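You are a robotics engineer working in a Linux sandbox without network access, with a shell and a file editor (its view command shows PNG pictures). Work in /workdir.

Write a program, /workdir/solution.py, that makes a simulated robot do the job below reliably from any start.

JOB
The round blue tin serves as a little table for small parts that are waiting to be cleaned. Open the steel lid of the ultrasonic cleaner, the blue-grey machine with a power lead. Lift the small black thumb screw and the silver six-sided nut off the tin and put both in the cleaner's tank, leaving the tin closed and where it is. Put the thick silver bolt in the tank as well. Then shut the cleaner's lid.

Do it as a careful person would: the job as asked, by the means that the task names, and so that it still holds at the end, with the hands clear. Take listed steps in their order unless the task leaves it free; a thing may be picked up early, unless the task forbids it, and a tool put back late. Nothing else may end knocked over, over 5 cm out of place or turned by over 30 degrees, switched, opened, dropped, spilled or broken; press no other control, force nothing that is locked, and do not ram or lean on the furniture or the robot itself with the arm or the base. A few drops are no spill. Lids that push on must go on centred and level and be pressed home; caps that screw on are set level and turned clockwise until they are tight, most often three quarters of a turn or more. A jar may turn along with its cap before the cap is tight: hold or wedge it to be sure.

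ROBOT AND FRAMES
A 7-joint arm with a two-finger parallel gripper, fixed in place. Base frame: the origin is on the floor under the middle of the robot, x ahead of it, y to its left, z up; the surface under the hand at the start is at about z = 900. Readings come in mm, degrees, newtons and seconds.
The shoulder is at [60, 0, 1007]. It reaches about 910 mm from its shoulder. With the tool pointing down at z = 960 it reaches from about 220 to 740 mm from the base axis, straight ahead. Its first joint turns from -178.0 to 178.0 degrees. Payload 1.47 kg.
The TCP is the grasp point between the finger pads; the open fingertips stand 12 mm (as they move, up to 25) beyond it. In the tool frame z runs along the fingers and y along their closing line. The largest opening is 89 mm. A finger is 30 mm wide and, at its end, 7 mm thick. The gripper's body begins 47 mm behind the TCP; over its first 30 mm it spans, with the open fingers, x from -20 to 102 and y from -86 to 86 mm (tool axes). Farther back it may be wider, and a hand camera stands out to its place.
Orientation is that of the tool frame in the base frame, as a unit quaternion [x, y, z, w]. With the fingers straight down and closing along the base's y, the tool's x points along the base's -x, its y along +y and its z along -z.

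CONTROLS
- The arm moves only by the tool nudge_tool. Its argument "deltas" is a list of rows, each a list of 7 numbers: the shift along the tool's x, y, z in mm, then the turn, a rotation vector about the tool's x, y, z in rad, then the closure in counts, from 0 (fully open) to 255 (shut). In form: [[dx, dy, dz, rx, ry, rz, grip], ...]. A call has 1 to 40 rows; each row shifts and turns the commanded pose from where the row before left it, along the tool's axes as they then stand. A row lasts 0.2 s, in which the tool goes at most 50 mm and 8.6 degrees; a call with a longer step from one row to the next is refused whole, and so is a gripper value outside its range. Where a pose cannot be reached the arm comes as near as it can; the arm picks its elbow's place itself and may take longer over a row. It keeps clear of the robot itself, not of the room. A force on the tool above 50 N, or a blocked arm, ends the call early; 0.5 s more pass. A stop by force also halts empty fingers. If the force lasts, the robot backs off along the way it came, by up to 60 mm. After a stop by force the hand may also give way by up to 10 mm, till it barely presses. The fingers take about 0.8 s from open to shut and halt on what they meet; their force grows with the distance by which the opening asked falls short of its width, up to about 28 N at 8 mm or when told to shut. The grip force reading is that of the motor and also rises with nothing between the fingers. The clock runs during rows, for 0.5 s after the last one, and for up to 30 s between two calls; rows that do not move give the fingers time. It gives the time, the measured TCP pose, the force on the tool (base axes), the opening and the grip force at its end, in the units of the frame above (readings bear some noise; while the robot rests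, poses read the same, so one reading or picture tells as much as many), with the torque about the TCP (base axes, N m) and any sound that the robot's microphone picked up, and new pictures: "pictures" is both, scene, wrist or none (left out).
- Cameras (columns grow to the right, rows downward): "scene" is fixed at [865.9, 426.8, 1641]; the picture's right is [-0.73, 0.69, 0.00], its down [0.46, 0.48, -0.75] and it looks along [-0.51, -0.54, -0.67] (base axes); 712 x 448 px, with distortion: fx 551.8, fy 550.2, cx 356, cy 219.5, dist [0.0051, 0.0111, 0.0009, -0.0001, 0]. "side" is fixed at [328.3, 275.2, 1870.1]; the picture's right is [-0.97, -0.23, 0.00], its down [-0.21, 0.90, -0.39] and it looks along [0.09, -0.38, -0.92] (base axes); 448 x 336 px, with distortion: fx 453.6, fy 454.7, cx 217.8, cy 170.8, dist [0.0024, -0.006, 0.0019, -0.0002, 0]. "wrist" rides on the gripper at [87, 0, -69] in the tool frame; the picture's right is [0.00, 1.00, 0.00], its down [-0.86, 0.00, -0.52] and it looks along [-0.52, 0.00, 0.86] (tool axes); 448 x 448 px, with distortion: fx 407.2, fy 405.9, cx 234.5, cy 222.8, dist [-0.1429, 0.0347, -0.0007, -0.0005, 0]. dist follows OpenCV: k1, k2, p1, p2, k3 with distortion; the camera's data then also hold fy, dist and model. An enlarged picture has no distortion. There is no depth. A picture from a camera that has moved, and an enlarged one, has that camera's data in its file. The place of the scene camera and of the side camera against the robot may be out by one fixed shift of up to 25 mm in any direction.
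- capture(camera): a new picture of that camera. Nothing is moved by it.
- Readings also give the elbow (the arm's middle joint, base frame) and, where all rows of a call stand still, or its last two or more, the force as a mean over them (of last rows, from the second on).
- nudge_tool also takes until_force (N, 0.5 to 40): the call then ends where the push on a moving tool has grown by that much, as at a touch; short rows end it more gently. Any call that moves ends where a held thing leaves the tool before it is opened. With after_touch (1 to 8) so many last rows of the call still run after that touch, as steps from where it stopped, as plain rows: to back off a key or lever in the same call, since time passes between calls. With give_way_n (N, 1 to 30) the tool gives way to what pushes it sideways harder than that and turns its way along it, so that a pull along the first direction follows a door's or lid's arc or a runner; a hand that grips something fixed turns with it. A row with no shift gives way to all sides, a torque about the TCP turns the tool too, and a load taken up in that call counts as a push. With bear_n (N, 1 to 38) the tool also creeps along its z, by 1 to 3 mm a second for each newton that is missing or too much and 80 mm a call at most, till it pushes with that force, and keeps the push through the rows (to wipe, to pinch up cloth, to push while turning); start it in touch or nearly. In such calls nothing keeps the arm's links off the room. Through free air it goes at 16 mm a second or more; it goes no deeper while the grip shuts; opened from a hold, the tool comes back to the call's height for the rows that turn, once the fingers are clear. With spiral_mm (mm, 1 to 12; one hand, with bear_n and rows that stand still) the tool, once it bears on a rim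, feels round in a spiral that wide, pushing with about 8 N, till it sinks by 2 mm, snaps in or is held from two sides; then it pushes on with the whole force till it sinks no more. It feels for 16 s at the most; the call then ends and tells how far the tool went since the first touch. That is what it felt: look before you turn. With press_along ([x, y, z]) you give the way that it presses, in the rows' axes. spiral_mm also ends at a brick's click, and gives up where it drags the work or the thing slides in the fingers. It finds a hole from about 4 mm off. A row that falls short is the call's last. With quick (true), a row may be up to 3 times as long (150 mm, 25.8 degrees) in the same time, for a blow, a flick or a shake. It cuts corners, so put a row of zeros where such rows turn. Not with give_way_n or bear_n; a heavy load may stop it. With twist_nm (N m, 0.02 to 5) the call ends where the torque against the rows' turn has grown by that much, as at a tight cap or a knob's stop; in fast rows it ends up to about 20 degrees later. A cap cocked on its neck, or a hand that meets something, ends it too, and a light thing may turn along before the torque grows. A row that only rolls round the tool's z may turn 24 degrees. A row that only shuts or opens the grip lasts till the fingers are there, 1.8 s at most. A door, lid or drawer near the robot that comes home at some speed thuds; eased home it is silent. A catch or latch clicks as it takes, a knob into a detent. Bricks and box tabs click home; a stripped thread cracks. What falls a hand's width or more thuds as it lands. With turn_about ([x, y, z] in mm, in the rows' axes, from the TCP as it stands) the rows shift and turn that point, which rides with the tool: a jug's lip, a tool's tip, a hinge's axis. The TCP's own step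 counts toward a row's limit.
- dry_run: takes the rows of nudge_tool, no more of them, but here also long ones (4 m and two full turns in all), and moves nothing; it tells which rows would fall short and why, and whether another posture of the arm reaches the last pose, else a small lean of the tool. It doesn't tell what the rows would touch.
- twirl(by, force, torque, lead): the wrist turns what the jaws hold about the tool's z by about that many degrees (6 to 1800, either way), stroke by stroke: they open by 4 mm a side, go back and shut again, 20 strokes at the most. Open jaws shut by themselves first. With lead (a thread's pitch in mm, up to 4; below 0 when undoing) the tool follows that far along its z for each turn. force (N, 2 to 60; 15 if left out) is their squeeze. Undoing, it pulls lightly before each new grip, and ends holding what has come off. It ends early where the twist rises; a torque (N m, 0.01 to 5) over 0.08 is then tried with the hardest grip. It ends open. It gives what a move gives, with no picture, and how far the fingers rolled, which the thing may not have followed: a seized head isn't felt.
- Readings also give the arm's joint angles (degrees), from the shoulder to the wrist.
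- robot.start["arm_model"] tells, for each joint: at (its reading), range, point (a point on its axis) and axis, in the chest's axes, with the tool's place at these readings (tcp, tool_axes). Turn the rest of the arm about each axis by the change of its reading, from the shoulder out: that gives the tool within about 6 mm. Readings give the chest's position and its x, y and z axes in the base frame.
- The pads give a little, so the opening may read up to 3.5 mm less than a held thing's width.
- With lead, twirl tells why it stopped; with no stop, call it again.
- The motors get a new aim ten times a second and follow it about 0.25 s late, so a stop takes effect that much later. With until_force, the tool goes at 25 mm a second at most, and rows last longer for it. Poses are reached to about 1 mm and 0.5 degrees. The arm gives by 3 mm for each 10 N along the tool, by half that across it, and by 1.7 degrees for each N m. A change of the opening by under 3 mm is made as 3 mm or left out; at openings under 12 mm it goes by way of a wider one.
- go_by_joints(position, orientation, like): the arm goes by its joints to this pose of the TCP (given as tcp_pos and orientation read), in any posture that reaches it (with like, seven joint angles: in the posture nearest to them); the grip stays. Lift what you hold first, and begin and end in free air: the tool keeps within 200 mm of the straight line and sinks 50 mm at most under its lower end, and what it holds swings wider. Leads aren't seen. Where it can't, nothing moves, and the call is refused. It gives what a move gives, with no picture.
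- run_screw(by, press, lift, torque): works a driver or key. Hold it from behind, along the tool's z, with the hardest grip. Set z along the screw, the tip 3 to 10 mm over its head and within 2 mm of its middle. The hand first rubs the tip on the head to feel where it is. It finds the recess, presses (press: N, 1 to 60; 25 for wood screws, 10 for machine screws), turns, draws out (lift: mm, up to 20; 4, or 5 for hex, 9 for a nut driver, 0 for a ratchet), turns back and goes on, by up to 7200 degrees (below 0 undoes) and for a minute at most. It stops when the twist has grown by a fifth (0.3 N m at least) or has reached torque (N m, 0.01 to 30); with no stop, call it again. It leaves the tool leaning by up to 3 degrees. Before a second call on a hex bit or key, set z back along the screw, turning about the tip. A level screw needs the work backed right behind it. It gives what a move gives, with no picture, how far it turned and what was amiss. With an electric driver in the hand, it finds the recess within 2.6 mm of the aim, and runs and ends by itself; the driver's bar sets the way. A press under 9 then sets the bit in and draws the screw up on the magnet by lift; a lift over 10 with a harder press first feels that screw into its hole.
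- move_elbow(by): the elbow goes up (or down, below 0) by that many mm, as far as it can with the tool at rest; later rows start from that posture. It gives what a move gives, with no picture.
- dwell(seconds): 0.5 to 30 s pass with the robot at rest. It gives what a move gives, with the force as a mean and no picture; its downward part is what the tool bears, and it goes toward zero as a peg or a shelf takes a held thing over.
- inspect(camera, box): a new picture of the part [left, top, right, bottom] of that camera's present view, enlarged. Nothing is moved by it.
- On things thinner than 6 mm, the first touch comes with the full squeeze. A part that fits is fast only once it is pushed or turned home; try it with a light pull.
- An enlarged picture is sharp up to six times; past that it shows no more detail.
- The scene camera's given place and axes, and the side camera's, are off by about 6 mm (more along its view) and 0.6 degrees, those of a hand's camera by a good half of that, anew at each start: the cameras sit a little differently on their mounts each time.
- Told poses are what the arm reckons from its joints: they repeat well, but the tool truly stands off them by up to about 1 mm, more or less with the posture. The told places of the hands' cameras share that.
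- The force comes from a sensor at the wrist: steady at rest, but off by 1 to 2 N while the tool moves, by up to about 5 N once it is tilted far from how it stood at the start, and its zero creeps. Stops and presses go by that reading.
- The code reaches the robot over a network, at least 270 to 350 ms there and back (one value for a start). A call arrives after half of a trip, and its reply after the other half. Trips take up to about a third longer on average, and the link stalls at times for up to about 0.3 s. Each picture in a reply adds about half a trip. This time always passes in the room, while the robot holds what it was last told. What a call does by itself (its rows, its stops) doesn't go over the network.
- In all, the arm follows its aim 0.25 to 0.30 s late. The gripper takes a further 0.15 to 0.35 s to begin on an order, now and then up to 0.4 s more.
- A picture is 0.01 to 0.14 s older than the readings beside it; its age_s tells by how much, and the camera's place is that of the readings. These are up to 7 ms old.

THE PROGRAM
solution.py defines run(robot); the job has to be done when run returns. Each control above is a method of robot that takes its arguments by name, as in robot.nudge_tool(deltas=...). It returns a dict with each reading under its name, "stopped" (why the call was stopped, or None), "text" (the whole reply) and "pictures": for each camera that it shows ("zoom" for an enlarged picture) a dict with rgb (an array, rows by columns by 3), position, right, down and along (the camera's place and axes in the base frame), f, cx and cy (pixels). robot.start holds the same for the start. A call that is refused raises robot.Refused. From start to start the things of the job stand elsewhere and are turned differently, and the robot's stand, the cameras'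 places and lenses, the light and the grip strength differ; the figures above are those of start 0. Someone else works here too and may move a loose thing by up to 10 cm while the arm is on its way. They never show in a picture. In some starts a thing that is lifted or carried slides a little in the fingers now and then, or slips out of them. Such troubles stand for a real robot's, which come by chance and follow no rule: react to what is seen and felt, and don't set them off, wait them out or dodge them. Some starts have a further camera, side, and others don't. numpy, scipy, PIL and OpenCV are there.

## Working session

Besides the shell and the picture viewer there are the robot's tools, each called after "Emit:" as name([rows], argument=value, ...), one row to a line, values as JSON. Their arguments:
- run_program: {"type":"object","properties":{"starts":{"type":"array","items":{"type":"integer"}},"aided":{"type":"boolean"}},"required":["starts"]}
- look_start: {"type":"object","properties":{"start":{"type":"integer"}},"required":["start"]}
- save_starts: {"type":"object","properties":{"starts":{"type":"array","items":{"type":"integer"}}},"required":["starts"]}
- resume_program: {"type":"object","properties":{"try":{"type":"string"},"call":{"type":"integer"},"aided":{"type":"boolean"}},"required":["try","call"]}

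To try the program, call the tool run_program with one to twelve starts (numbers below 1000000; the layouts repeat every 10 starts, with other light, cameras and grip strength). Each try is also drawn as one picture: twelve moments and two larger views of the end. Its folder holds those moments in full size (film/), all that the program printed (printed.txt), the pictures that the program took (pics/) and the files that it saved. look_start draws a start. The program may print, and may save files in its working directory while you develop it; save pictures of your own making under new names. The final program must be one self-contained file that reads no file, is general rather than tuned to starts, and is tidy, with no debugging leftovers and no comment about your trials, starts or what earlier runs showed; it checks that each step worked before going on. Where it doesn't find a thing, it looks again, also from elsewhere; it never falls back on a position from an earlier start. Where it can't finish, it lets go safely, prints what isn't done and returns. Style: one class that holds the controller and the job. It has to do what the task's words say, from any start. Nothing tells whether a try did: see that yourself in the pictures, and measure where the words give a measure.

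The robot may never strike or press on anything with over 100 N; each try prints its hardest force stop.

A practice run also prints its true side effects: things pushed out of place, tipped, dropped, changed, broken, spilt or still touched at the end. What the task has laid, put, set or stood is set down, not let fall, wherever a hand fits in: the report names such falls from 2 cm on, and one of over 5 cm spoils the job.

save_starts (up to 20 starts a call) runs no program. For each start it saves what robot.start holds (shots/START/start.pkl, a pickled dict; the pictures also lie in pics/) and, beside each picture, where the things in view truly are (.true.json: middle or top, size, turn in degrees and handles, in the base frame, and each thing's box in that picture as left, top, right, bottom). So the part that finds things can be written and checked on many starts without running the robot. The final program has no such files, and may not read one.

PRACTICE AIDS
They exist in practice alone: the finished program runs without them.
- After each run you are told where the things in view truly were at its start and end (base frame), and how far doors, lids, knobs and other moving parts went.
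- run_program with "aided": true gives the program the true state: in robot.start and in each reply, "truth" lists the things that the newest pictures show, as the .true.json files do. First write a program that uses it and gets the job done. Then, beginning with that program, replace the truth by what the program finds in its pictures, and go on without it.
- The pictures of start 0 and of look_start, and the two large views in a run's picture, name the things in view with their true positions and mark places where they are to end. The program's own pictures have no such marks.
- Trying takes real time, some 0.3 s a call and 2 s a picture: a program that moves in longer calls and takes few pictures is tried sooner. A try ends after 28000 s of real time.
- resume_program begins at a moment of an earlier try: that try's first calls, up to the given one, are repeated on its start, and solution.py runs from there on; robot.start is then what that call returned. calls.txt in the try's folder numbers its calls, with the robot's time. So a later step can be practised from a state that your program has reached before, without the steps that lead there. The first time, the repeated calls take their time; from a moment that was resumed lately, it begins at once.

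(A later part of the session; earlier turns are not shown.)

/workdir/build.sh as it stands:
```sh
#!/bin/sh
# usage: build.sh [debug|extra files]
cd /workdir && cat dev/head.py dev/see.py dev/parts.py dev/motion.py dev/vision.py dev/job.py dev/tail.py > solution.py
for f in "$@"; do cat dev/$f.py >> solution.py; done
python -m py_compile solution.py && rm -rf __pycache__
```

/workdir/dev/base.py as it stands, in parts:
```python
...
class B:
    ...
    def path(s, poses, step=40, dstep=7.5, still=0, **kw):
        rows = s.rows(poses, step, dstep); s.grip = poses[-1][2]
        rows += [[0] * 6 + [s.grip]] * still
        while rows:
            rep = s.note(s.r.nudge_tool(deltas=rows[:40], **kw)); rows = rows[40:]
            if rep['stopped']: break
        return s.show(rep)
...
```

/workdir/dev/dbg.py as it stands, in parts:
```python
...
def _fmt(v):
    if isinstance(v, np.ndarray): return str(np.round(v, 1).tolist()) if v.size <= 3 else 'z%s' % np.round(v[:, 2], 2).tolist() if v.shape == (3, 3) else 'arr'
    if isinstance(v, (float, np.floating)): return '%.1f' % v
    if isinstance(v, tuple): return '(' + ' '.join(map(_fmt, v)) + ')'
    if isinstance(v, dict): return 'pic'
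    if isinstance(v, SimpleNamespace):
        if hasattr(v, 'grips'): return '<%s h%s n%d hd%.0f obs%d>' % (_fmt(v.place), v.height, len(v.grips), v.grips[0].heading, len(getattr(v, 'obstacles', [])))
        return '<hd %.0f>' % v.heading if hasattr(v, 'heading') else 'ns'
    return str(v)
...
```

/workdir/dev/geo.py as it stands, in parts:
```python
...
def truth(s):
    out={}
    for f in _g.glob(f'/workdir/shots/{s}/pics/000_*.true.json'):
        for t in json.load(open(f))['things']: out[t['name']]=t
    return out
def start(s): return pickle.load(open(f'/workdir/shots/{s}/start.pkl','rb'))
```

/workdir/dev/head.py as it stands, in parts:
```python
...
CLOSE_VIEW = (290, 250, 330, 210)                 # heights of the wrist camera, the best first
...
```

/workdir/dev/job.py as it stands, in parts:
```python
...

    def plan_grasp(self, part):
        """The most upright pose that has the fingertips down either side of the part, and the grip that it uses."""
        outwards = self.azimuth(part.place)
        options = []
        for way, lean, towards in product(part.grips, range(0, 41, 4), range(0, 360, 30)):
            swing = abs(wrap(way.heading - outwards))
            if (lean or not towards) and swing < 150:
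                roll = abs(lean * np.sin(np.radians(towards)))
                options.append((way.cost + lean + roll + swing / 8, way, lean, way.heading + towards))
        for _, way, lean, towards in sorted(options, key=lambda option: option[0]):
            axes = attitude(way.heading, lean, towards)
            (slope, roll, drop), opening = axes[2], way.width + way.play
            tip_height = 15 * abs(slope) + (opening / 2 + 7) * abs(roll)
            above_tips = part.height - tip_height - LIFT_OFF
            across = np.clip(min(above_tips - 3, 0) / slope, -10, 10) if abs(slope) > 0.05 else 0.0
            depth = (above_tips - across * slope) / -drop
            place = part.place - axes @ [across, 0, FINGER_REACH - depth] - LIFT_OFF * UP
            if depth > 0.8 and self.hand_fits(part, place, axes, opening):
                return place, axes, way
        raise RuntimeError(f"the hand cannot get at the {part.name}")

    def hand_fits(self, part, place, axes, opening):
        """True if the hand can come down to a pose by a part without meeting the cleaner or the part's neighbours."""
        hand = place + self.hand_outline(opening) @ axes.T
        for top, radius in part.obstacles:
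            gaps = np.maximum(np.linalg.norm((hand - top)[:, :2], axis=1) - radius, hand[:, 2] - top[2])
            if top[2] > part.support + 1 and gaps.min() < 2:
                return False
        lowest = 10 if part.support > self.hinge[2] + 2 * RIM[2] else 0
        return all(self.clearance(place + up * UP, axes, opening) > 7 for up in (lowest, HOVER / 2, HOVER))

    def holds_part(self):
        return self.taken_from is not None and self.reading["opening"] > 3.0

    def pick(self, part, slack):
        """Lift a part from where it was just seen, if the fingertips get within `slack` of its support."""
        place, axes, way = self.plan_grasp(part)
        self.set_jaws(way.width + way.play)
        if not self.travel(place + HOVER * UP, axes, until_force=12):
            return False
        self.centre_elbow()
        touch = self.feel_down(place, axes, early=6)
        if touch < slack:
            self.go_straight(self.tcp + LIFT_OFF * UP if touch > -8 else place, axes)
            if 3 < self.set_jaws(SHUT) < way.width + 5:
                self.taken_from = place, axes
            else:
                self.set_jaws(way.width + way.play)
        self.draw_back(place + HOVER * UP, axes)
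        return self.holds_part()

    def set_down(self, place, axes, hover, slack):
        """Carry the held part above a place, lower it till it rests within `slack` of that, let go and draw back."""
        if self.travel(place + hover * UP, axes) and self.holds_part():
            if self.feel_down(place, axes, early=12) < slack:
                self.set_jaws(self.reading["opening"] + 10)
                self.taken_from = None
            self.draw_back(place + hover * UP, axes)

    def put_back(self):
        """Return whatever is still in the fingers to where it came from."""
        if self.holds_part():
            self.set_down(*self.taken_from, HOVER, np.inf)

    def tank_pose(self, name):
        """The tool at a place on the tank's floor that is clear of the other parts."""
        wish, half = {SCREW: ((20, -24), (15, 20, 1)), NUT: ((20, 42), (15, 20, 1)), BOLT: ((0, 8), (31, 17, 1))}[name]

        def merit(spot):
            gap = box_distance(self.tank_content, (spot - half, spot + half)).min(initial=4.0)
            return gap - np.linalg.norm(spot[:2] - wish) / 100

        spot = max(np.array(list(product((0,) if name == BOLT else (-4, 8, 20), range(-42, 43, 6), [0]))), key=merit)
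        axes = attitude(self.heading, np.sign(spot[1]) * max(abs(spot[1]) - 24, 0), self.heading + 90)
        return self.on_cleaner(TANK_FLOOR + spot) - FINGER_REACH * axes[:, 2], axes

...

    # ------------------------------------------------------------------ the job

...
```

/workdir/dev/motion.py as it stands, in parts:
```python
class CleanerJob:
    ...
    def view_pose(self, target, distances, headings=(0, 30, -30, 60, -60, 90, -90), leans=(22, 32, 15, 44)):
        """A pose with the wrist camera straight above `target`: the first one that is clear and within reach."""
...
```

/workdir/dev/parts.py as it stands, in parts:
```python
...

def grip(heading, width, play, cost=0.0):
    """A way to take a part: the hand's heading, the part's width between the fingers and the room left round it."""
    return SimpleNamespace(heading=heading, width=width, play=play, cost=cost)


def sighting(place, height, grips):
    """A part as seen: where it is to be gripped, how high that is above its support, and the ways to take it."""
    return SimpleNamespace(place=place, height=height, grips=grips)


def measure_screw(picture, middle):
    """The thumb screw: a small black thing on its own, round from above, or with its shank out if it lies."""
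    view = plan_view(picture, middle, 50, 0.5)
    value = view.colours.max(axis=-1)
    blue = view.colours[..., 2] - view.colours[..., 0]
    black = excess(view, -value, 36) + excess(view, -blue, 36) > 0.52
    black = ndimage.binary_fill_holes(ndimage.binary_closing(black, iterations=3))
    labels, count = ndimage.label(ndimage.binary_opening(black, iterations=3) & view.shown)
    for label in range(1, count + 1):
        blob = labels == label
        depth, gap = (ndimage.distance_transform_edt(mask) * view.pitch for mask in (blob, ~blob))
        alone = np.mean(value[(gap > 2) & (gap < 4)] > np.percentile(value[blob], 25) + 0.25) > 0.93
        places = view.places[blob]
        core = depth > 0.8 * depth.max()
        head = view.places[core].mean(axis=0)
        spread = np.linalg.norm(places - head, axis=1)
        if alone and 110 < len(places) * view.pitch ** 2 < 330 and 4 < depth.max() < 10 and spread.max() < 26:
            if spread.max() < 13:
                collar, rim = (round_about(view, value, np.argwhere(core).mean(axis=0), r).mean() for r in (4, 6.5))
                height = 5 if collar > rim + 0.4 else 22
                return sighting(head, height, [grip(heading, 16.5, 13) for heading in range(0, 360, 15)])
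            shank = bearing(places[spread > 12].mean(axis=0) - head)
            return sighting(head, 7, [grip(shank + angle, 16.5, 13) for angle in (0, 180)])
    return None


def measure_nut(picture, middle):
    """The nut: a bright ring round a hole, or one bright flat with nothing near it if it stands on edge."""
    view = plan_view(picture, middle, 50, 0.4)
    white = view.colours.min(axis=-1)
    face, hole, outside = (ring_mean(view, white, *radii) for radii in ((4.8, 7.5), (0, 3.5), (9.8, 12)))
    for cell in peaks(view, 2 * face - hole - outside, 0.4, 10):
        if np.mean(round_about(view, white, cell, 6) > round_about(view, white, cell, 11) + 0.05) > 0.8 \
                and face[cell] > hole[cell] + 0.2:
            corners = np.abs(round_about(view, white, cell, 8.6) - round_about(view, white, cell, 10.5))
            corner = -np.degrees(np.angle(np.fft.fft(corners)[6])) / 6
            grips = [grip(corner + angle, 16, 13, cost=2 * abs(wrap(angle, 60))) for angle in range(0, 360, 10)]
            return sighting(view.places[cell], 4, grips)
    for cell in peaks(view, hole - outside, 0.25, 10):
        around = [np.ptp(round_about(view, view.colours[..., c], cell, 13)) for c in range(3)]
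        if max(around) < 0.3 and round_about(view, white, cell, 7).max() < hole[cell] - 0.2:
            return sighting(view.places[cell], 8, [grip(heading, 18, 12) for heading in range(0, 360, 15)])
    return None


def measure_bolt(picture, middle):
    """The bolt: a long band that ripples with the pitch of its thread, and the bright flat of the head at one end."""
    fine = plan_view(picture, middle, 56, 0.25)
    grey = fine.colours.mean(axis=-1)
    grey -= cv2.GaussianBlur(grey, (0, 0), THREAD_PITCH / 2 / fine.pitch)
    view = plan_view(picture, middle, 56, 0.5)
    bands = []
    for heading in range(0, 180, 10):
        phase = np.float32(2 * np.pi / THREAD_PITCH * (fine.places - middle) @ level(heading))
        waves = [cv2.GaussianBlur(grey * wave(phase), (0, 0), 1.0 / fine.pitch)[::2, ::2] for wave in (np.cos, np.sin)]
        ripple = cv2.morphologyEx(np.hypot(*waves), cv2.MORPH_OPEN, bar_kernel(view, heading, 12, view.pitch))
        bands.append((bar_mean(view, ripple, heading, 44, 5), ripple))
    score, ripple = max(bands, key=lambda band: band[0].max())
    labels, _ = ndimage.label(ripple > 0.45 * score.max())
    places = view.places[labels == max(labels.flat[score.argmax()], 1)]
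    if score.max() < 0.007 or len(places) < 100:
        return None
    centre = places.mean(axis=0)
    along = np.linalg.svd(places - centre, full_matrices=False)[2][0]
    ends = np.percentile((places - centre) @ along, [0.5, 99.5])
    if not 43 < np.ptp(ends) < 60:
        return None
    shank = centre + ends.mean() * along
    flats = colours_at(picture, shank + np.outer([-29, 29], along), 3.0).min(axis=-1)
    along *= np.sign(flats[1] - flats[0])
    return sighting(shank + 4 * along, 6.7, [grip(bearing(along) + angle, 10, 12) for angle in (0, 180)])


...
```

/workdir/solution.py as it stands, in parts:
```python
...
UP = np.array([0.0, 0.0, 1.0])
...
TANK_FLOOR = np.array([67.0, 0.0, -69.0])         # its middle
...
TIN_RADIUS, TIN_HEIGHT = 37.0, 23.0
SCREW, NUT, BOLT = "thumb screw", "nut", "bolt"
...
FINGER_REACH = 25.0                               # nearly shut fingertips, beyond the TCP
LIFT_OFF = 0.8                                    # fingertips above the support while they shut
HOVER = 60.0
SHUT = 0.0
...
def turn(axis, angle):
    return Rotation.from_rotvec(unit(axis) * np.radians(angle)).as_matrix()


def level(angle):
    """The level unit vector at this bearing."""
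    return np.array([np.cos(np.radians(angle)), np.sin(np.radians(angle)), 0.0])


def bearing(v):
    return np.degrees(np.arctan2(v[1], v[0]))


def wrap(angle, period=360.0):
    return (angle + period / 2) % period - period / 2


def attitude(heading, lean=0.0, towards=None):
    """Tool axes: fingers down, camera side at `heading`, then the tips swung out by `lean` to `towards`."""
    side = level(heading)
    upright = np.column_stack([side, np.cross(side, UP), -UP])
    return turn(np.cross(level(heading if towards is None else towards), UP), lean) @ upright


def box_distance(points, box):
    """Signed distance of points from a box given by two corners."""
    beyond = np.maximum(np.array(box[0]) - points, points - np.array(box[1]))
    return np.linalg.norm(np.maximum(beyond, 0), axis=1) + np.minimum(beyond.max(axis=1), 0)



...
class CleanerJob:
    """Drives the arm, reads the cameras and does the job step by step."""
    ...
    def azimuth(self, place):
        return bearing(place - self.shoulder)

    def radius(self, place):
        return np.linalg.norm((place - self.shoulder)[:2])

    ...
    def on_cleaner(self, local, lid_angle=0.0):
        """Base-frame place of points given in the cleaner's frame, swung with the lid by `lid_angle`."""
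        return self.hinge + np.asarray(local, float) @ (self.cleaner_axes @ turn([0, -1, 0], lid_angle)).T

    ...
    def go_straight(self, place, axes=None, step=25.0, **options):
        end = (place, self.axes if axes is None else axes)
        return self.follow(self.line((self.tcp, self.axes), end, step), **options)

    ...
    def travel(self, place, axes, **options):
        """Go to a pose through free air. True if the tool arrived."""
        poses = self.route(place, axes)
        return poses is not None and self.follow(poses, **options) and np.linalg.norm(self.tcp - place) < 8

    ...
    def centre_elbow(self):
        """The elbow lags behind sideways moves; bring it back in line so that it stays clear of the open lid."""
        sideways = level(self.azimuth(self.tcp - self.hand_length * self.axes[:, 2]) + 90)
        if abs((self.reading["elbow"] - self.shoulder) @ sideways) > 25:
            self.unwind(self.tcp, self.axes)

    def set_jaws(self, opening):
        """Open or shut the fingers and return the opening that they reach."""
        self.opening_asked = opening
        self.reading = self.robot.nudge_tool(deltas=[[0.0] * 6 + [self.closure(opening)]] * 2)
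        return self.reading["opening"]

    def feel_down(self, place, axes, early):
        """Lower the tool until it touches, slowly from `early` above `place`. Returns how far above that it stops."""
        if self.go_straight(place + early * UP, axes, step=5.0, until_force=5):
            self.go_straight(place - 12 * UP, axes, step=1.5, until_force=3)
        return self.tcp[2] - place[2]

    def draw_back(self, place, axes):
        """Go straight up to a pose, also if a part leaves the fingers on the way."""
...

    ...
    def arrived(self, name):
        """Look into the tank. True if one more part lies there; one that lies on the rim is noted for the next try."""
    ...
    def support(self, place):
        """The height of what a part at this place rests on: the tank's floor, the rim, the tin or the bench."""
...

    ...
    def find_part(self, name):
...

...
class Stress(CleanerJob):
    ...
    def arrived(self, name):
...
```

```bash
cd /workdir && python3 -c "
import json,glob
for f in sorted(glob.glob('shots/0/pics/*.true.json'))[:1]:
    for t in json.load(open(f)) if isinstance(json.load(open(f)),list) else json.load(open(f))['things']: print(t)
" 2>&1 | cut -c1-300; ls shots/0 shots/0/pics
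```

```text
{'name': 'cleaner lid', 'centre': [396.0, 65.0, 1030.0], 'moves': 'turns', 'axis': [0.0, -1.0, 0.0], 'pivot': [328.0, 65.0, 1030.0], 'now': -0.0, 'shut_open': [0.0, 100.0], 'box': [338, 221, 485, 330]}
{'name': 'small thumb screw', 'centre': [650.0, 34.0, 936.0], 'size': [16.0, 17.0, 26.0], 'yaw': 90.0, 'tilt': 0, 'foot_top_z': [923.0, 950.0], 'box': [259, 384, 272, 400]}
{'name': 'nut', 'centre': [650.0, 70.0, 927.0], 'size': [19.0, 16.0, 8.0], 'yaw': 90.0, 'tilt': 0, 'foot_top_z': [923.0, 931.0], 'box': [276, 407, 290, 422]}
{'name': 'bolt', 'centre': [709.0, -32.0, 909.0], 'size': [58.0, 20.0, 17.0], 'yaw': 89.0, 'tilt': 0, 'foot_top_z': [900.0, 917.0], 'box': [193, 382, 222, 417]}
{'name': 'paste wax tin', 'centre': [650.0, 50.0, 910.0], 'size': [70.0, 70.0, 20.0], 'yaw': 90.0, 'tilt': 0, 'foot_top_z': [900.0, 919.0], 'box': [253, 413, 300, 438]}
{'name': 'cleaner start key', 'centre': [467.0, 107.0, 972.0], 'moves': 'slides', 'axis': [-1.0, 0.0, 0.0], 'now': -0.0, 'shut_open': [0.0, 3.0], 'box': [388, 330, 401, 344]}
{'name': 'cleaner plug', 'centre': [313.0, -180.0, 952.0], 'size': [36.0, 36.0, 55.0], 'yaw': 90.0, 'tilt': 90, 'foot_top_z': [934.0, 970.0], 'box': [329, 198, 351, 219]}
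{'name': 'cleaner lead', 'centre': [404.0, -127.0, 914.0], 'corners': [[342.0, -180.0, 952.0], [448.0, -171.0, 903.0], [455.0, -107.0, 903.0], [350.0, -36.0, 928.0]], 'top_z': 952.0, 'box': [289, 214, 336, 286]}
{'name': 'nuts drawer', 'centre': [325.0, -305.0, 1027.0], 'moves': 'slides', 'axis': [1.0, 0.0, 0.0], 'now': 0.0, 'shut_open': [0.0, 85.0], 'box': [258, 144, 281, 176]}
{'name': 'shims drawer', 'centre': [325.0, -305.0, 982.0], 'moves': 'slides', 'axis': [1.0, 0.0, 0.0], 'now': 0.0, 'shut_open': [0.0, 85.0], 'box': [260, 168, 283, 195]}
{'name': 'wax tin lid', 'centre': [650.0, 50.0, 919.0], 'size': [74.0, 74.0, 8.0], 'yaw': 90.0, 'tilt': 0, 'foot_top_z': [915.0, 923.0], 'box': [248, 384, 300, 434]}
{'name': 'nylon cleaning brush', 'centre': [510.0, -240.0, 908.0], 'size': [190.0, 15.0, 17.0], 'yaw': 174.0, 'tilt': 0, 'foot_top_z': [900.0, 917.0], 'handles': [[548.0, -244.0, 904.0]], 'box': [193, 234, 286, 285]}
{'name': 'swivels drawer', 'centre': [325.0, -305.0, 937.0], 'moves': 'slides', 'axis': [1.0, 0.0, 0.0], 'now': 0.0, 'shut_open': [0.0, 85.0], 'box': [263, 182, 285, 212]}
{'name': 'washers drawer', 'centre': [325.0, -380.0, 1027.0], 'moves': 'slides', 'axis': [1.0, 0.0, 0.0], 'now': 0.0, 'shut_open': [0.0, 85.0], 'box': [235, 129, 257, 159]}
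shots/0:
pics
start.pkl

shots/0/pics:
000_scene.json
000_scene.png
000_scene.true.json
000_side.json
000_side.png
000_side.true.json
000_wrist.json
000_wrist.png
000_wrist.true.json
```

```bash
cd /workdir && cp -r dev old/dev_0630 && python3 - <<'P'
import re
p='dev/parts.py'; s=open(p).read()
s=s.replace('''def grip(heading, width, play, cost=0.0):
    """A way to take a part: the hand's heading, the part's width between the fingers and the room left round it."""
    return SimpleNamespace(heading=heading, width=width, play=play, cost=cost)
''','''def grip(heading, width, play=13.0, cost=0.0, shifts=(-10, -5, 0, 5, 10)):
    """A way to take a part: the hand's heading, the width between the fingers and the room left round that.

    `shifts` are the places along the tool's x, from the middle of the pads, at which the part may lie.
    """
    return SimpleNamespace(heading=heading, width=width, opening=width + play, cost=cost, shifts=shifts)
''')
s=s.replace('''[grip(heading, 16.5, 13) for heading in range(0, 360, 15)])''','''[grip(heading, 16.5) for heading in range(0, 360, 15)])''')
s=s.replace('''            return sighting(head, 7, [grip(shank + angle, 16.5, 13) for angle in (0, 180)])
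''','''            skews = ((0, 16.5, 13), (-20, 20, 12), (20, 20, 12), (-40, 28, 9), (40, 28, 9), (90, 36, 8))
            grips = [grip(shank + angle + skew, width, play, cost=abs(skew) / 2.5, shifts=(-5, 0, 5))
                     for angle, (skew, width, play) in product((0, 180), skews)]
            return sighting(head + 3 * level(shank), 7, grips)
''')
s=s.replace('''grip(corner + angle, 16, 13, cost=''','''grip(corner + angle, 16, cost=''')
s=s.replace('''    return sighting(shank + 4 * along, 6.7, [grip(bearing(along) + angle, 10, 12) for angle in (0, 180)])
''','''    skews = ((0, 10), (-20, 20), (20, 20), (-40, 36), (40, 36))
    grips = [grip(bearing(side * along) + skew, width, 12, cost=abs(skew), shifts=side * np.array([0, 5, 10, 15]))
             for side, (skew, width) in product((1, -1), skews)]
    return sighting(shank + 4 * along, 6.7, grips)
''')
open(p,'w').write(s)

p='dev/job.py'; s=open(p).read()
a=s.index('    def plan_grasp'); b=s.index('    def hand_fits')
s=s[:a]+'''    def grasps(self, part):
        """Poses that have the fingertips down either side of a part, each with a cost for being awkward."""
        outwards = self.azimuth(part.place)
        for way, lean, towards in product(part.grips, range(0, 41, 4), range(0, 360, 30)):
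            swing = abs(wrap(way.heading - outwards))
            if swing > 150 or (towards and not lean):
                continue
            axes = attitude(way.heading, lean, way.heading + towards)
            slope, roll, drop = axes[2]
            above_tips = part.height - 15 * abs(slope) - (way.opening / 2 + 7) * abs(roll) - LIFT_OFF
            for shift in way.shifts:
                depth = (shift * slope - above_tips) / drop
                if depth > 0.8:
                    place = part.place - axes @ [shift, 0, FINGER_REACH - depth] - LIFT_OFF * UP
                    cost = way.cost + lean + 57 * abs(roll) + swing / 8 + abs(shift) + 8 * max(3 - depth, 0)
                    yield SimpleNamespace(place=place, axes=axes, way=way, shift=shift, cost=cost)

    def plan_grasp(self, part, failed):
        """The least awkward grasp that the hand has room for and that is unlike those that have failed."""
        for grasp in sorted(self.grasps(part), key=lambda grasp: grasp.cost):
            alike = any(np.linalg.norm(grasp.place - other.place) < 7 and abs(grasp.axes[:, 1] @ other.axes[:, 1]) > 0.96
                        for other in failed)
            if not alike and self.hand_fits(part, grasp.place, grasp.axes, grasp.way.opening):
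                return grasp
        raise RuntimeError(f"the hand cannot get at the {part.name}")

'''+s[b:]
a=s.index('    def pick('); b=s.index('    def set_down')
s=s[:a]+'''    def pick(self, grasp, slack):
        """Lift a part from where it was just seen, if the fingertips get within `slack` of its support."""
        place, axes, way = grasp.place, grasp.axes, grasp.way
        self.set_jaws(way.opening)
        if not self.travel(place + HOVER * UP, axes, until_force=12):
            return False
        self.centre_elbow()
        touch = self.feel_down(place, axes, early=6)
        if touch < slack:
            self.go_straight(self.tcp + LIFT_OFF * UP if touch > -8 else place, axes)
            if 3 < self.set_jaws(SHUT) < way.width + 5:
                self.taken_from = place, axes
            else:
                self.set_jaws(way.opening)
        self.draw_back(place + HOVER * UP, axes)
        return self.holds_part()

'''+s[b:]
a=s.index('    def tank_pose('); b=s.index('    # ------------------------------------------------------------------ the job')
s=s[:a]+'''    def tank_pose(self, name, shift):
        """The tool at a place on the tank's floor that is clear of the other parts; its part is held `shift` aside."""
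        wish, half = {SCREW: ((20, -24), (15, 20, 1)), NUT: ((20, 42), (15, 20, 1)), BOLT: ((0, 8), (31, 17, 1))}[name]

        def merit(spot):
            gap = box_distance(self.tank_content, (spot - half, spot + half)).min(initial=4.0)
            return gap - np.linalg.norm(spot[:2] - wish) / 100

        depths = (0,) if name == BOLT else np.minimum((-4, 8, 20), 20 + shift)
        spot = max(np.array(list(product(depths, range(-42, 43, 6), [0]))), key=merit)
        axes = attitude(self.heading, np.sign(spot[1]) * max(abs(spot[1]) - 24, 0), self.heading + 90)
        return self.on_cleaner(TANK_FLOOR + spot) - axes @ [shift, 0, FINGER_REACH], axes

    def put_in_tank(self, name):
        failed = []
        for _ in range(8):
            grasp = self.plan_grasp(self.find_part(name), failed)
            if not self.pick(grasp, slack=4 + 1.5 * len(failed)):
                self.taken_from = None
                failed.append(grasp)
                continue
            self.set_down(*self.tank_pose(name, grasp.shift), hover=90, slack=35)
            self.put_back()
            if self.holds_part():
                raise RuntimeError(f"the {name} cannot be set down")
            if self.taken_from is not None:
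                self.last_seen[name], self.taken_from = self.tcp, None
            if self.arrived(name):
                return
        raise RuntimeError(f"the {name} did not get into the tank")

'''+s[b:]
open(p,'w').write(s)
P
cat > dev/t_plan.py <<'P'
import sys; sys.path.insert(0,'dev')
exec(open('solution.py').read())
from geo import truth,start
import time
def screw_lying(c,shank):
    skews = ((0, 16.5, 13), (-20, 20, 12), (20, 20, 12), (-40, 28, 9), (40, 28, 9), (90, 36, 8))
    return sighting(c,7,[grip(shank + angle + skew, width, play, cost=abs(skew) / 2.5, shifts=(-5, 0, 5)) for angle, (skew, width, play) in product((0, 180), skews)])
def bolt(c,yaw):
    along=level(yaw); skews = ((0, 10), (-20, 20), (20, 20), (-40, 36), (40, 36))
    return sighting(c,6.7,[grip(bearing(side * along) + skew, width, 12, cost=abs(skew), shifts=side * np.array([0, 5, 10, 15])) for side, (skew, width) in product((1, -1), skews)])
def nut(c,yaw): return sighting(c,4,[grip(yaw+a,16,cost=2*abs(wrap(a,60))) for a in range(0,360,10)])
def screw(c,yaw): return sighting(c,22,[grip(a,16.5) for a in range(0,360,15)])
def job(s):
    st=start(s); tr=truth(s); j=CleanerJob(SimpleNamespace(start=st))
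    lid=tr['cleaner lid']; j.hinge=np.array(lid['pivot']); j.heading=bearing(lid['axis'])+90; j.cleaner_axes=turn(UP,j.heading); j.lid_angle=98
    j.tin=np.r_[tr['paste wax tin']['centre'][:2],923.]
    return j,tr
def plan(j,p,name,extra=[]):
    sup=j.support(p.place); p.place[2]=sup+p.height
    p.name=name; p.support=sup; p.obstacles=[(j.tin,TIN_RADIUS)]+extra
    try: g=j.plan_grasp(p,[])
    except RuntimeError as e: return None
    return g
def desc(j,p,g):
    if g is None: return 'NONE r%.0f'%j.radius(p.place)
    ax=g.axes
    return 'r%.0f lean %.0f roll %.0f sw %.0f c%.0f sh%d'%(j.radius(p.place),np.degrees(np.arccos(-ax[2,2])),np.degrees(np.arcsin(ax[2,1])),wrap(g.way.heading-j.azimuth(p.place)),g.way.cost,g.shift)
if __name__=='__main__' and len(sys.argv)==1:
  for s in range(10):
    j,tr=job(s); out=[]
    for name,key,f in ((SCREW,'small thumb screw',screw),(NUT,'nut',nut),(BOLT,'bolt',bolt)):
        t=tr[key]; p=f(np.array(t['centre'],float),t['yaw']); t0=time.time()
        g=plan(j,p,name,[(np.r_[tr['nut']['centre'][:2],931],10)] if name==SCREW else [])
        out.append('%s %s %.1fs'%(name[-3:],desc(j,p,g),time.time()-t0))
    print(s,' | '.join(out))
  for s,f,loc,yaw in ((0,nut,(287,13),86),(1,screw_lying,(144,-123),-27),(3,screw_lying,(163,-88),26),(3,bolt,(195,38),74),(4,screw_lying,(440,69),-62),(5,nut,(122,20),10),(5,screw_lying,(122,-20),80),(5,bolt,(122,20),90)):
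    j,tr=job(s); p=f(j.on_cleaner([*loc,0]),j.heading+yaw); t0=time.time(); print(s,f.__name__,loc,desc(j,p,plan(j,p,'x')),'%.1fs'%(time.time()-t0))
P
./build.sh && python3 dev/t_plan.py
```

```text
0 rew r591 lean 0 roll 0 sw -3 c0 sh0 0.2s | nut r594 lean 0 roll 0 sw 23 c0 sh0 0.2s | olt r650 lean 4 roll -2 sw -88 c0 sh0 0.1s
1 rew r681 lean 4 roll 0 sw -0 c0 sh0 0.2s | nut r691 lean 4 roll 0 sw 12 c0 sh5 0.2s | olt r582 lean 0 roll 0 sw -53 c0 sh0 0.1s
2 rew r681 lean 4 roll 0 sw -0 c0 sh0 0.2s | nut r691 lean 4 roll 0 sw 12 c0 sh5 0.2s | olt r610 lean 0 roll 0 sw -38 c0 sh0 0.1s
3 rew r662 lean 0 roll 0 sw -7 c0 sh0 0.2s | nut r666 lean 0 roll 0 sw 20 c0 sh5 0.2s | olt r680 lean 4 roll -2 sw -72 c0 sh0 0.1s
4 rew r605 lean 0 roll 0 sw 2 c0 sh0 0.2s | nut r614 lean 0 roll 0 sw 14 c0 sh0 0.2s | olt r676 lean 12 roll 0 sw -14 c0 sh0 0.1s
5 rew r712 lean 12 roll 0 sw -6 c0 sh0 0.3s | nut r717 lean 12 roll -0 sw 21 c0 sh-5 0.3s | olt r579 lean 0 roll 0 sw -62 c0 sh0 0.1s
6 rew r608 lean 0 roll 0 sw 1 c0 sh0 0.2s | nut r608 lean 0 roll 0 sw 27 c0 sh0 0.2s | olt r505 lean 0 roll 0 sw -80 c0 sh0 0.1s
7 rew r681 lean 4 roll 0 sw -0 c0 sh0 0.2s | nut r691 lean 4 roll 0 sw 12 c0 sh5 0.2s | olt r598 lean 0 roll 0 sw -78 c0 sh0 0.1s
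8 rew r615 lean 0 roll 0 sw 6 c0 sh0 0.2s | nut r621 lean 0 roll 0 sw 18 c0 sh0 0.2s | olt r489 lean 12 roll -12 sw 77 c0 sh0 0.2s
9 rew r591 lean 0 roll 0 sw -3 c0 sh0 0.2s | nut r594 lean 0 roll 0 sw 23 c0 sh0 0.2s | olt r497 lean 0 roll 0 sw 57 c0 sh0 0.1s
0 nut (287, 13) r560 lean 0 roll 0 sw -42 c0 sh10 0.2s
1 screw_lying (144, -123) r487 lean 16 roll -0 sw -57 c8 sh0 0.4s
3 screw_lying (163, -88) r498 lean 20 roll -0 sw 4 c8 sh5 0.3s
3 bolt (195, 38) r550 lean 12 roll -12 sw 59 c0 sh0 0.2s
4 screw_lying (440, 69) r746 lean 28 roll -0 sw 10 c36 sh-5 0.5s
5 nut (122, 20) r524 lean 0 roll 0 sw -4 c0 sh0 0.2s
5 screw_lying (122, -20) r515 lean 0 roll 0 sw 70 c0 sh0 0.1s
5 bolt (122, 20) r524 lean 0 roll 0 sw 76 c0 sh0 0.1s
```

```bash
cd /workdir && python3 - <<'P'
p='dev/parts.py'; s=open(p).read()
s=s.replace("side * np.array([0, 5, 10, 15])","(0, 5 * side, 10 * side)")
open(p,'w').write(s)
p='dev/t_plan.py'; s=open(p).read()
s=s.replace("side * np.array([0, 5, 10, 15])","(0, 5 * side, 10 * side)")
open(p,'w').write(s)
p='dev/job.py'; s=open(p).read()
s=s.replace('''        depths = (0,) if name == BOLT else np.minimum((-4, 8, 20), 20 + shift)
''','''        depths = [max(-shift, -4)] if name == BOLT else np.minimum((-4, 8, 20), 20 - max(shift, 0))
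''')
s=s.replace('''self.on_cleaner(TANK_FLOOR + spot) - axes @ [shift, 0, FINGER_REACH], axes''','''self.on_cleaner(TANK_FLOOR + spot) - FINGER_REACH * axes[:, 2], axes''')
open(p,'w').write(s)
P
./build.sh && cat > dev/t_cov.py <<'P'
import sys; sys.path.insert(0,'dev')
from t_plan import *
rng=np.random.default_rng(0)
for f in (nut,screw_lying,bolt):
    fails=[];n=0
    for s in (0,1,3,5,8):
        j,tr=job(s)
        for k in range(14):
            loc=(133+rng.uniform(9,60),rng.uniform(-110,110)); yaw=rng.uniform(0,360)
            if f is bolt and loc[0]-133<29*abs(np.cos(np.radians(yaw)))+8: continue
            p=f(j.on_cleaner([*loc,0]),j.heading+yaw); n+=1
            g=plan(j,p,'x')
            v=j.view_pose(np.r_[p.place[:2],910],CLOSE_VIEW)
            if g is None or v is None: fails.append((s,int(loc[0]-133),int(loc[1]),int(wrap(yaw,180)),v is None))
    print(f.__name__,len(fails),n,fails)
P
time python3 dev/t_cov.py
```

```text
nut 31 70 [(0, 9, 68, -31, False), (0, 39, 50, 15, False), (0, 17, 79, 14, False), (0, 24, -17, 10, False), (0, 15, 37, 52, False), (0, 27, 15, -64, False), (1, 13, 73, -76, False), (1, 21, 82, 21, False), (1, 26, -76, -17, False), (1, 29, -66, 32, False), (1, 19, 97, -48, False), (1, 14, 28, -26, False), (1, 30, 26, -1, False), (1, 34, 6, -77, False), (3, 30, 51, 76, False), (3, 16, 103, -39, False), (3, 11, 51, 41, False), (3, 10, 48, 5, False), (3, 12, 75, 24, False), (3, 26, -15, -12, False), (5, 23, 18, 19, False), (5, 30, 69, 45, False), (5, 39, 76, 52, False), (5, 29, 90, 15, False), (5, 9, -29, 28, False), (5, 12, -26, -25, False), (5, 24, -50, -49, False), (8, 29, 90, 22, False), (8, 18, 37, 70, False), (8, 38, 22, -13, False), (8, 12, 0, 87, False)]
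screw_lying 21 70 [(0, 18, -24, 22, False), (0, 12, -94, -47, False), (0, 32, 1, -75, False), (0, 13, 17, 71, False), (0, 18, 101, -71, False), (1, 25, 65, 81, False), (1, 14, -20, 0, False), (1, 12, -5, -25, False), (3, 30, 18, 44, False), (3, 15, 49, -79, False), (3, 18, 79, 23, False), (3, 10, -74, -41, False), (5, 12, -55, 26, False), (5, 16, 19, 70, False), (5, 15, -41, 77, False), (5, 22, -94, 6, False), (5, 14, -10, -37, False), (5, 20, 54, 51, False), (8, 18, 97, 58, False), (8, 13, -108, -63, False), (8, 17, 19, -14, False)]
bolt 19 45 [(0, 35, -60, -80, False), (0, 44, 18, 83, False), (0, 35, -8, -76, False), (0, 20, 42, 70, False), (1, 19, 29, -76, False), (1, 34, 69, 78, False), (1, 29, -45, -80, False), (1, 27, 30, 63, False), (1, 39, -35, -70, False), (3, 35, -67, -79, False), (5, 22, 79, -82, False), (5, 28, -5, 77, False), (5, 27, -60, -78, False), (5, 40, 36, 57, False), (5, 13, 18, 84, False), (8, 25, 85, -84, False), (8, 28, 45, 83, False), (8, 30, -79, 58, False), (8, 27, 91, -89, False)]
real	2m20.176s
user	2m19.860s
sys	0m0.083s
```

```bash
cd /workdir && python3 - <<'P'
p='dev/dbg.py'; s=open(p).read()
s=s.replace('''        return '<hd %.0f>' % v.heading''','''        if hasattr(v, 'way'): return '<G %s %s hd%.0f w%.0f sh%d>' % (_fmt(v.place), _fmt(v.axes), v.way.heading, v.way.width, v.shift)
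        return '<hd %.0f>' % v.heading''')
s=s.replace('''    if isinstance(v, dict): return 'pic'
''','''    if isinstance(v, dict): return 'pic'
    if isinstance(v, list): return 'n%d' % len(v)
''')
open(p,'w').write(s)
P
./build.sh dbg stress
```

```text
(no output)
```

Emit:
run_program(starts=[0,1,3,4], aided=true)

```text
start 0: the program ran to its end; ended at 423 s after 282 calls; force stops 0; side effects: thumb short was dropped, not set down; spare nut was dropped, not set down; small thumb screw was let fall 8 cm into its place; nut was let fall 11 cm into its place; picture: runs/013_start0/film.png
truly, at the start (base frame, mm): cleaner lid middle [396.0, 65.0, 1030.0], turned to -0.0 degrees (shut 0.0, open 100.0); small thumb screw middle [650.0, 34.0, 936.0], turned 90.0 degrees; nut middle [650.0, 70.0, 927.0], turned 90.0 degrees; bolt middle [709.0, -32.0, 909.0], turned 89.0 degrees; paste wax tin middle [650.0, 50.0, 910.0], turned 90.0 degrees; cleaner start key middle [467.0, 107.0, 972.0], slid to -0.0 (shut 0.0, open 3.0); cleaner plug middle [313.0, -180.0, 952.0], turned 90.0 degrees; cleaner lead middle [404.0, -127.0, 914.0]; nuts drawer middle [325.0, -305.0, 1027.0], slid to 0.0 (shut 0.0, open 85.0); shims drawer middle [325.0, -305.0, 982.0], slid to 0.0 (shut 0.0, open 85.0); wax tin lid middle [650.0, 50.0, 919.0], turned 90.0 degrees; nylon cleaning brush middle [510.0, -240.0, 908.0], turned 174.0 degrees; swivels drawer middle [325.0, -305.0, 937.0], slid to 0.0 (shut 0.0, open 85.0); washers drawer middle [325.0, -380.0, 1027.0], slid to 0.0 (shut 0.0, open 85.0)
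truly, at the end (base frame, mm): cleaner lid middle [317.0, 65.0, 1097.0], turned to 99.4 degrees (shut 0.0, open 100.0); small thumb screw middle [395.0, -4.0, 967.0], turned 107.0 degrees; cleaner tank middle [395.0, 65.0, 992.0], turned 90.0 degrees; nut middle [480.0, 82.0, 904.0], turned 14.0 degrees; bolt middle [394.0, 73.0, 967.0], turned 4.0 degrees; paste wax tin middle [650.0, 50.0, 910.0], turned 90.0 degrees; cleaner start key middle [467.0, 107.0, 972.0], slid to -0.0 (shut 0.0, open 3.0); cleaner plug middle [313.0, -180.0, 952.0], turned 90.0 degrees; cleaner lead middle [404.0, -127.0, 914.0]; nuts drawer middle [325.0, -305.0, 1027.0], slid to 0.0 (shut 0.0, open 85.0); wax tin lid middle [650.0, 50.0, 919.0], turned 90.0 degrees; shims drawer middle [325.0, -305.0, 982.0], slid to 0.0 (shut 0.0, open 85.0)
truly, parts that move: cleaner lid turns from 0 (shut) to 100 (open) degrees: -0 at the start, -0 to 99.4 on the way, 99.4 at the end; cleaner start key slides from 0 (shut) to 3 (open) mm: -0 at the start, -0 to -0 on the way, -0 at the end; nuts drawer slides from 0 (shut) to 85 (open) mm: 0 at the start, 0 to 0 on the way, 0 at the end; shims drawer slides from 0 (shut) to 85 (open) mm: 0 at the start, 0 to 0 on the way, 0 at the end; swivels drawer slides from 0 (shut) to 85 (open) mm: 0 at the start, 0 to 0 on the way, 0 at the end; washers drawer slides from 0 (shut) to 85 (open) mm: 0 at the start, 0 to 0 on the way, 0 at the end; kitchen scale tare button slides from 0 (shut) to 2 (open) mm: -0 at the start, -0 to -0 on the way, -0 at the end; studs drawer slides from 0 (shut) to 85 (open) mm: 0 at the start, 0 to 0 on the way, 0 at the end

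start 1: the program ran to its end; ended at 321 s after 187 calls; force stops 0; side effects: thumb short was dropped, not set down; small thumb screw was let fall 7 cm into its place; picture: runs/013_start1/film.png
truly, at the start (base frame, mm): cleaner lid middle [199.0, 432.0, 1030.0], turned to -0.0 degrees (shut 0.0, open 100.0); small thumb screw middle [400.0, 590.0, 936.0], turned 135.0 degrees; nut middle [375.0, 615.0, 927.0], turned 135.0 degrees; bolt middle [496.0, 385.0, 909.0], turned -12.0 degrees; paste wax tin middle [389.0, 601.0, 910.0], turned 135.0 degrees; cleaner plug middle [313.0, 200.0, 952.0], turned 135.0 degrees; nuts drawer middle [410.0, 120.0, 1027.0], slid to 0.0 (shut 0.0, open 85.0); cleaner start key middle [219.0, 512.0, 972.0], slid to -0.0 (shut 0.0, open 3.0); cleaner lead middle [340.0, 301.0, 914.0]; shims drawer middle [410.0, 120.0, 982.0], slid to 0.0 (shut 0.0, open 85.0); washers drawer middle [463.0, 67.0, 1027.0], slid to 0.0 (shut 0.0, open 85.0); swivels drawer middle [410.0, 120.0, 937.0], slid to 0.0 (shut 0.0, open 85.0); studs drawer middle [463.0, 67.0, 982.0], slid to 0.0 (shut 0.0, open 85.0); nylon cleaning brush middle [495.0, 297.0, 908.0], turned -141.0 degrees
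truly, at the end (base frame, mm): cleaner lid middle [143.0, 376.0, 1097.0], turned to 99.0 degrees (shut 0.0, open 100.0); small thumb screw middle [230.0, 396.0, 974.0], turned -47.0 degrees; cleaner tank middle [198.0, 431.0, 992.0], turned 135.0 degrees; nut middle [251.0, 513.0, 904.0], turned 110.0 degrees; bolt middle [194.0, 436.0, 970.0], turned 44.0 degrees; paste wax tin middle [389.0, 601.0, 910.0], turned 135.0 degrees; cleaner start key middle [219.0, 512.0, 972.0], slid to -0.0 (shut 0.0, open 3.0); cleaner plug middle [313.0, 200.0, 952.0], turned 135.0 degrees; cleaner lead middle [340.0, 301.0, 914.0]; nuts drawer middle [410.0, 120.0, 1027.0], slid to 0.0 (shut 0.0, open 85.0); shims drawer middle [410.0, 120.0, 982.0], slid to 0.0 (shut 0.0, open 85.0); wax tin lid middle [389.0, 601.0, 919.0], turned 135.0 degrees; swivels drawer middle [410.0, 120.0, 937.0], slid to 0.0 (shut 0.0, open 85.0)
truly, parts that move: cleaner lid turns from 0 (shut) to 100 (open) degrees: -0 at the start, -0 to 99 on the way, 99 at the end; nuts drawer slides from 0 (shut) to 85 (open) mm: 0 at the start, 0 to 0 on the way, 0 at the end; cleaner start key slides from 0 (shut) to 3 (open) mm: -0 at the start, -0 to -0 on the way, -0 at the end; shims drawer slides from 0 (shut) to 85 (open) mm: 0 at the start, 0 to 0 on the way, 0 at the end; washers drawer slides from 0 (shut) to 85 (open) mm: 0 at the start, 0 to 0 on the way, 0 at the end; swivels drawer slides from 0 (shut) to 85 (open) mm: 0 at the start, 0 to 0 on the way, 0 at the end; studs drawer slides from 0 (shut) to 85 (open) mm: 0 at the start, 0 to 0 on the way, 0 at the end; kitchen scale tare button slides from 0 (shut) to 2 (open) mm: -0 at the start, -0 to -0 on the way, -0 at the end

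start 3: the program ran to its end; ended at 340 s after 209 calls; force stops 0; side effects: thumb short was dropped, not set down; spare nut was dropped, not set down; small thumb screw was let fall 13 cm into its place; nut was let fall 13 cm into its place; picture: runs/013_start3/film.png
truly, at the start (base frame, mm): cleaner lid middle [269.0, 361.0, 1030.0], turned to -0.0 degrees (shut 0.0, open 100.0); small thumb screw middle [471.0, 519.0, 936.0], turned 135.0 degrees; nut middle [445.0, 544.0, 927.0], turned 135.0 degrees; bolt middle [393.0, 593.0, 909.0], turned -11.0 degrees; paste wax tin middle [460.0, 530.0, 910.0], turned 135.0 degrees
truly, at the end (base frame, mm): cleaner lid middle [213.0, 305.0, 1097.0], turned to 100.0 degrees (shut 0.0, open 100.0); small thumb screw middle [360.0, 395.0, 908.0], turned 174.0 degrees; cleaner tank middle [269.0, 361.0, 992.0], turned 135.0 degrees; nut middle [266.0, 470.0, 908.0], turned -172.0 degrees; bolt middle [266.0, 367.0, 970.0], turned 46.0 degrees; paste wax tin middle [459.0, 530.0, 910.0], turned 134.0 degrees; cleaner start key middle [290.0, 441.0, 972.0], slid to -0.0 (shut 0.0, open 3.0); cleaner plug middle [384.0, 129.0, 952.0], turned 135.0 degrees; cleaner lead middle [411.0, 231.0, 914.0]; nuts drawer middle [481.0, 49.0, 1027.0], slid to 0.0 (shut 0.0, open 85.0); shims drawer middle [481.0, 49.0, 982.0], slid to 0.0 (shut 0.0, open 85.0); wax tin lid middle [459.0, 530.0, 919.0], turned 134.0 degrees
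truly, parts that move: cleaner lid turns from 0 (shut) to 100 (open) degrees: -0 at the start, -0 to 100 on the way, 100 at the end; nuts drawer slides from 0 (shut) to 85 (open) mm: 0 at the start, 0 to 0 on the way, 0 at the end; cleaner start key slides from 0 (shut) to 3 (open) mm: -0 at the start, -0 to -0 on the way, -0 at the end; shims drawer slides from 0 (shut) to 85 (open) mm: 0 at the start, 0 to 0 on the way, 0 at the end; swivels drawer slides from 0 (shut) to 85 (open) mm: 0 at the start, 0 to 0 on the way, 0 at the end; kitchen scale tare button slides from 0 (shut) to 2 (open) mm: -0 at the start, -0 to -0 on the way, -0 at the end; washers drawer slides from 0 (shut) to 85 (open) mm: 0 at the start, 0 to 0 on the way, 0 at the end; studs drawer slides from 0 (shut) to 85 (open) mm: 0 at the start, 0 to 0 on the way, 0 at the end

start 4: the program ran to its end; ended at 406 s after 252 calls; force stops 0; side effects: thumb short was dropped, not set down; spare nut was dropped, not set down; spare screw was dropped, not set down; small thumb screw was let fall 12 cm into its place; nut was let fall 8 cm into its place; bolt was let fall 11 cm into its place; picture: runs/013_start4/film.png
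truly, at the start (base frame, mm): cleaner lid middle [396.0, 165.0, 1030.0], turned to -0.0 degrees (shut 0.0, open 100.0); small thumb screw middle [650.0, 135.0, 936.0], turned 90.0 degrees; nut middle [650.0, 170.0, 927.0], turned 90.0 degrees; bolt middle [736.0, -4.0, 909.0], turned 166.0 degrees; paste wax tin middle [650.0, 150.0, 910.0], turned 90.0 degrees; nuts drawer middle [325.0, -205.0, 1027.0], slid to 0.0 (shut 0.0, open 85.0); shims drawer middle [325.0, -205.0, 982.0], slid to 0.0 (shut 0.0, open 85.0); studs drawer middle [325.0, -280.0, 982.0], slid to 0.0 (shut 0.0, open 85.0); small parts cabinet middle [321.0, -280.0, 979.0], turned 90.0 degrees; swivels drawer middle [325.0, -205.0, 937.0], slid to 0.0 (shut 0.0, open 85.0); cleaner plug middle [313.0, -80.0, 952.0], turned 90.0 degrees; jags drawer middle [325.0, -280.0, 937.0], slid to 0.0 (shut 0.0, open 85.0); cleaner lead middle [403.0, -27.0, 914.0]; nylon cleaning brush middle [510.0, -140.0, 908.0], turned 174.0 degrees; kitchen scale middle [515.0, -290.0, 909.0], turned 90.0 degrees; kitchen scale tare button middle [601.0, -235.0, 919.0], slid to -0.0 (shut 0.0, open 2.0)
truly, at the end (base frame, mm): cleaner lid middle [317.0, 165.0, 1097.0], turned to 99.0 degrees (shut 0.0, open 100.0); small thumb screw middle [469.0, 115.0, 913.0], turned 61.0 degrees; cleaner tank middle [395.0, 165.0, 992.0], turned 90.0 degrees; nut middle [391.0, 191.0, 965.0], turned 60.0 degrees; bolt middle [626.0, 106.0, 909.0], turned -52.0 degrees; paste wax tin middle [650.0, 150.0, 910.0], turned 90.0 degrees; cleaner start key middle [466.0, 207.0, 972.0], slid to -0.0 (shut 0.0, open 3.0); wax tin lid middle [650.0, 150.0, 919.0], turned 90.0 degrees; cleaner lead middle [403.0, -27.0, 914.0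]; nylon cleaning brush middle [510.0, -140.0, 908.0], turned 174.0 degrees; cleaner plug middle [313.0, -80.0, 952.0], turned 90.0 degrees; rifle scope middle [675.0, -242.0, 929.0], turned 92.0 degrees; nuts drawer middle [325.0, -205.0, 1027.0], slid to 0.0 (shut 0.0, open 85.0); shims drawer middle [325.0, -205.0, 982.0], slid to 0.0 (shut 0.0, open 85.0); swivels drawer middle [325.0, -205.0, 937.0], slid to 0.0 (shut 0.0, open 85.0); kitchen scale middle [515.0, -290.0, 909.0], turned 90.0 degrees
truly, parts that move: cleaner lid turns from 0 (shut) to 100 (open) degrees: -0 at the start, -0 to 99 on the way, 99 at the end; nuts drawer slides from 0 (shut) to 85 (open) mm: 0 at the start, 0 to 0 on the way, 0 at the end; shims drawer slides from 0 (shut) to 85 (open) mm: 0 at the start, 0 to 0 on the way, 0 at the end; studs drawer slides from 0 (shut) to 85 (open) mm: 0 at the start, 0 to 0 on the way, 0 at the end; swivels drawer slides from 0 (shut) to 85 (open) mm: 0 at the start, 0 to 0 on the way, 0 at the end; jags drawer slides from 0 (shut) to 85 (open) mm: 0 at the start, 0 to 0 on the way, 0 at the end; kitchen scale tare button slides from 0 (shut) to 2 (open) mm: -0 at the start, -0 to -0 on the way, -0 at the end; cleaner start key slides from 0 (shut) to 3 (open) mm: -0 at the start, -0 to -0 on the way, -0 at the end
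```

```bash
cd /workdir && grep -E "DROP|RESULT|LEANT|pick.*False" runs/013_*/log.txt | cut -c10-200
```

```text
start0/log.txt:DROP screw [205, -27, 34] -> [123, -152, -124] r398 tilt 77 yaw -56 
start0/log.txt:DROP screw [94, -46, 46] -> [69, -69, -63] r335 tilt 74 yaw -73 IN
start0/log.txt:RESULT ok thumb screw [69, -69, -63] r335 tilt 74 yaw -73
start0/log.txt:DROP nut [251, 15, 11] -> [240, 19, -126] r514 tilt 0 yaw 67 
start0/log.txt:DROP nut [166, 26, 27] -> [164, 15, -122] r438 tilt 90 yaw 78 
start0/log.txt:RESULT FAIL the nut is nowhere to be seen [164, 15, -122] r438 tilt 90 yaw 78
start0/log.txt:DROP bolt [192, -34, 45] -> [201, 62, -124] r484 tilt 120 yaw 25 
start0/log.txt:DROP bolt [143, 37, 45] -> [253, 46, -124] r531 tilt 119 yaw -89 
start0/log.txt:RESULT ok bolt [67, 8, -63] r342 tilt 119 yaw 4
start1/log.txt:DROP screw [158, -27, 45] -> [280, 43, -124] r663 tilt 74 yaw 49 
start1/log.txt:DROP screw [87, -24, 46] -> [66, -47, -56] r431 tilt 180 yaw 88 IN
start1/log.txt:RESULT ok thumb screw [66, -47, -56] r431 tilt 180 yaw 88
start1/log.txt:DROP nut [106, 31, 45] -> [163, 21, -126] r547 tilt 0 yaw 65 
start1/log.txt:RESULT FAIL the hand cannot get at the nut [163, 21, -126] r547 tilt 0 yaw 65
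start1/log.txt:DROP bolt [225, -212, -9] -> [257, -201, -125] r591 tilt 172 yaw 34 
start1/log.txt:DROP bolt [223, -165, 9] -> [245, -273, -121] r583 tilt 0 yaw -49 
start1/log.txt:RESULT ok bolt [68, 7, -60] r456 tilt 0 yaw -1
start3/log.txt:DROP screw [158, -26, 26] -> [158, -40, -122] r496 tilt 90 yaw -51 
start3/log.txt:RESULT FAIL the hand cannot get at the thumb screw [158, -40, -122] r496 tilt 90 yaw -51
start3/log.txt:DROP nut [129, 29, 44] -> [144, 80, -122] r513 tilt 90 yaw -37 
start3/log.txt:RESULT FAIL the nut is nowhere to be seen [144, 80, -122] r513 tilt 90 yaw -37
start3/log.txt:  LEANT time: 232.2
start3/log.txt:DROP bolt [242, 56, 0] -> [252, 48, -121] r606 tilt 0 yaw -15 
start3/log.txt:DROP bolt [170, 29, 45] -> [179, 35, -121] r532 tilt 0 yaw -20 
start3/log.txt:RESULT ok bolt [71, 7, -60] r421 tilt 0 yaw 1
start4/log.txt:DROP screw [158, -26, 45] -> [307, -115, -122] r576 tilt 90 yaw 3 
start4/log.txt:DROP screw [130, -41, 46] -> [142, -51, -117] r425 tilt 180 yaw 61 
start4/log.txt:214 #86 pick <G [598.2, -299.5, 925.0] z[0.0, 0.0, -1.0] hd330 w16 sh0> -> False 
start4/log.txt:233 #88 pick <G [598.2, -299.5, 925.0] z[0.0, 0.0, -1.0] hd0 w16 sh0> -> False 
start4/log.txt:251 #90 pick <G [598.2, -299.6, 925.0] z[0.0, 0.0, -1.0] hd300 w16 sh0> -> False 
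start4/log.txt:270 #92 pick <G [598.2, -299.6, 925.0] z[0.0, 0.0, -1.0] hd30 w16 sh0> -> False 
start4/log.txt:290 #94 pick <G [598.1, -299.5, 925.0] z[0.0, 0.0, -1.0] hd270 w16 sh0> -> False 
start4/log.txt:309 #96 pick <G [606.8, -304.4, 925.0] z[0.0, 0.0, -1.0] hd330 w16 sh-10> -> False 
start4/log.txt:RESULT FAIL the thumb screw did not get into the tank [142, -51, -117] r425 tilt 180 yaw 61
start4/log.txt:DROP nut [111, 31, 45] -> [64, 25, -65] r382 tilt 0 yaw 60 IN
start4/log.txt:RESULT ok nut [64, 25, -65] r382 tilt 0 yaw 60
start4/log.txt:DROP bolt [292, -116, 6] -> [299, -60, -121] r576 tilt 0 yaw -52 
start4/log.txt:RESULT FAIL the hand cannot get at the bolt [299, -60, -121] r576 tilt 0 yaw -52
```

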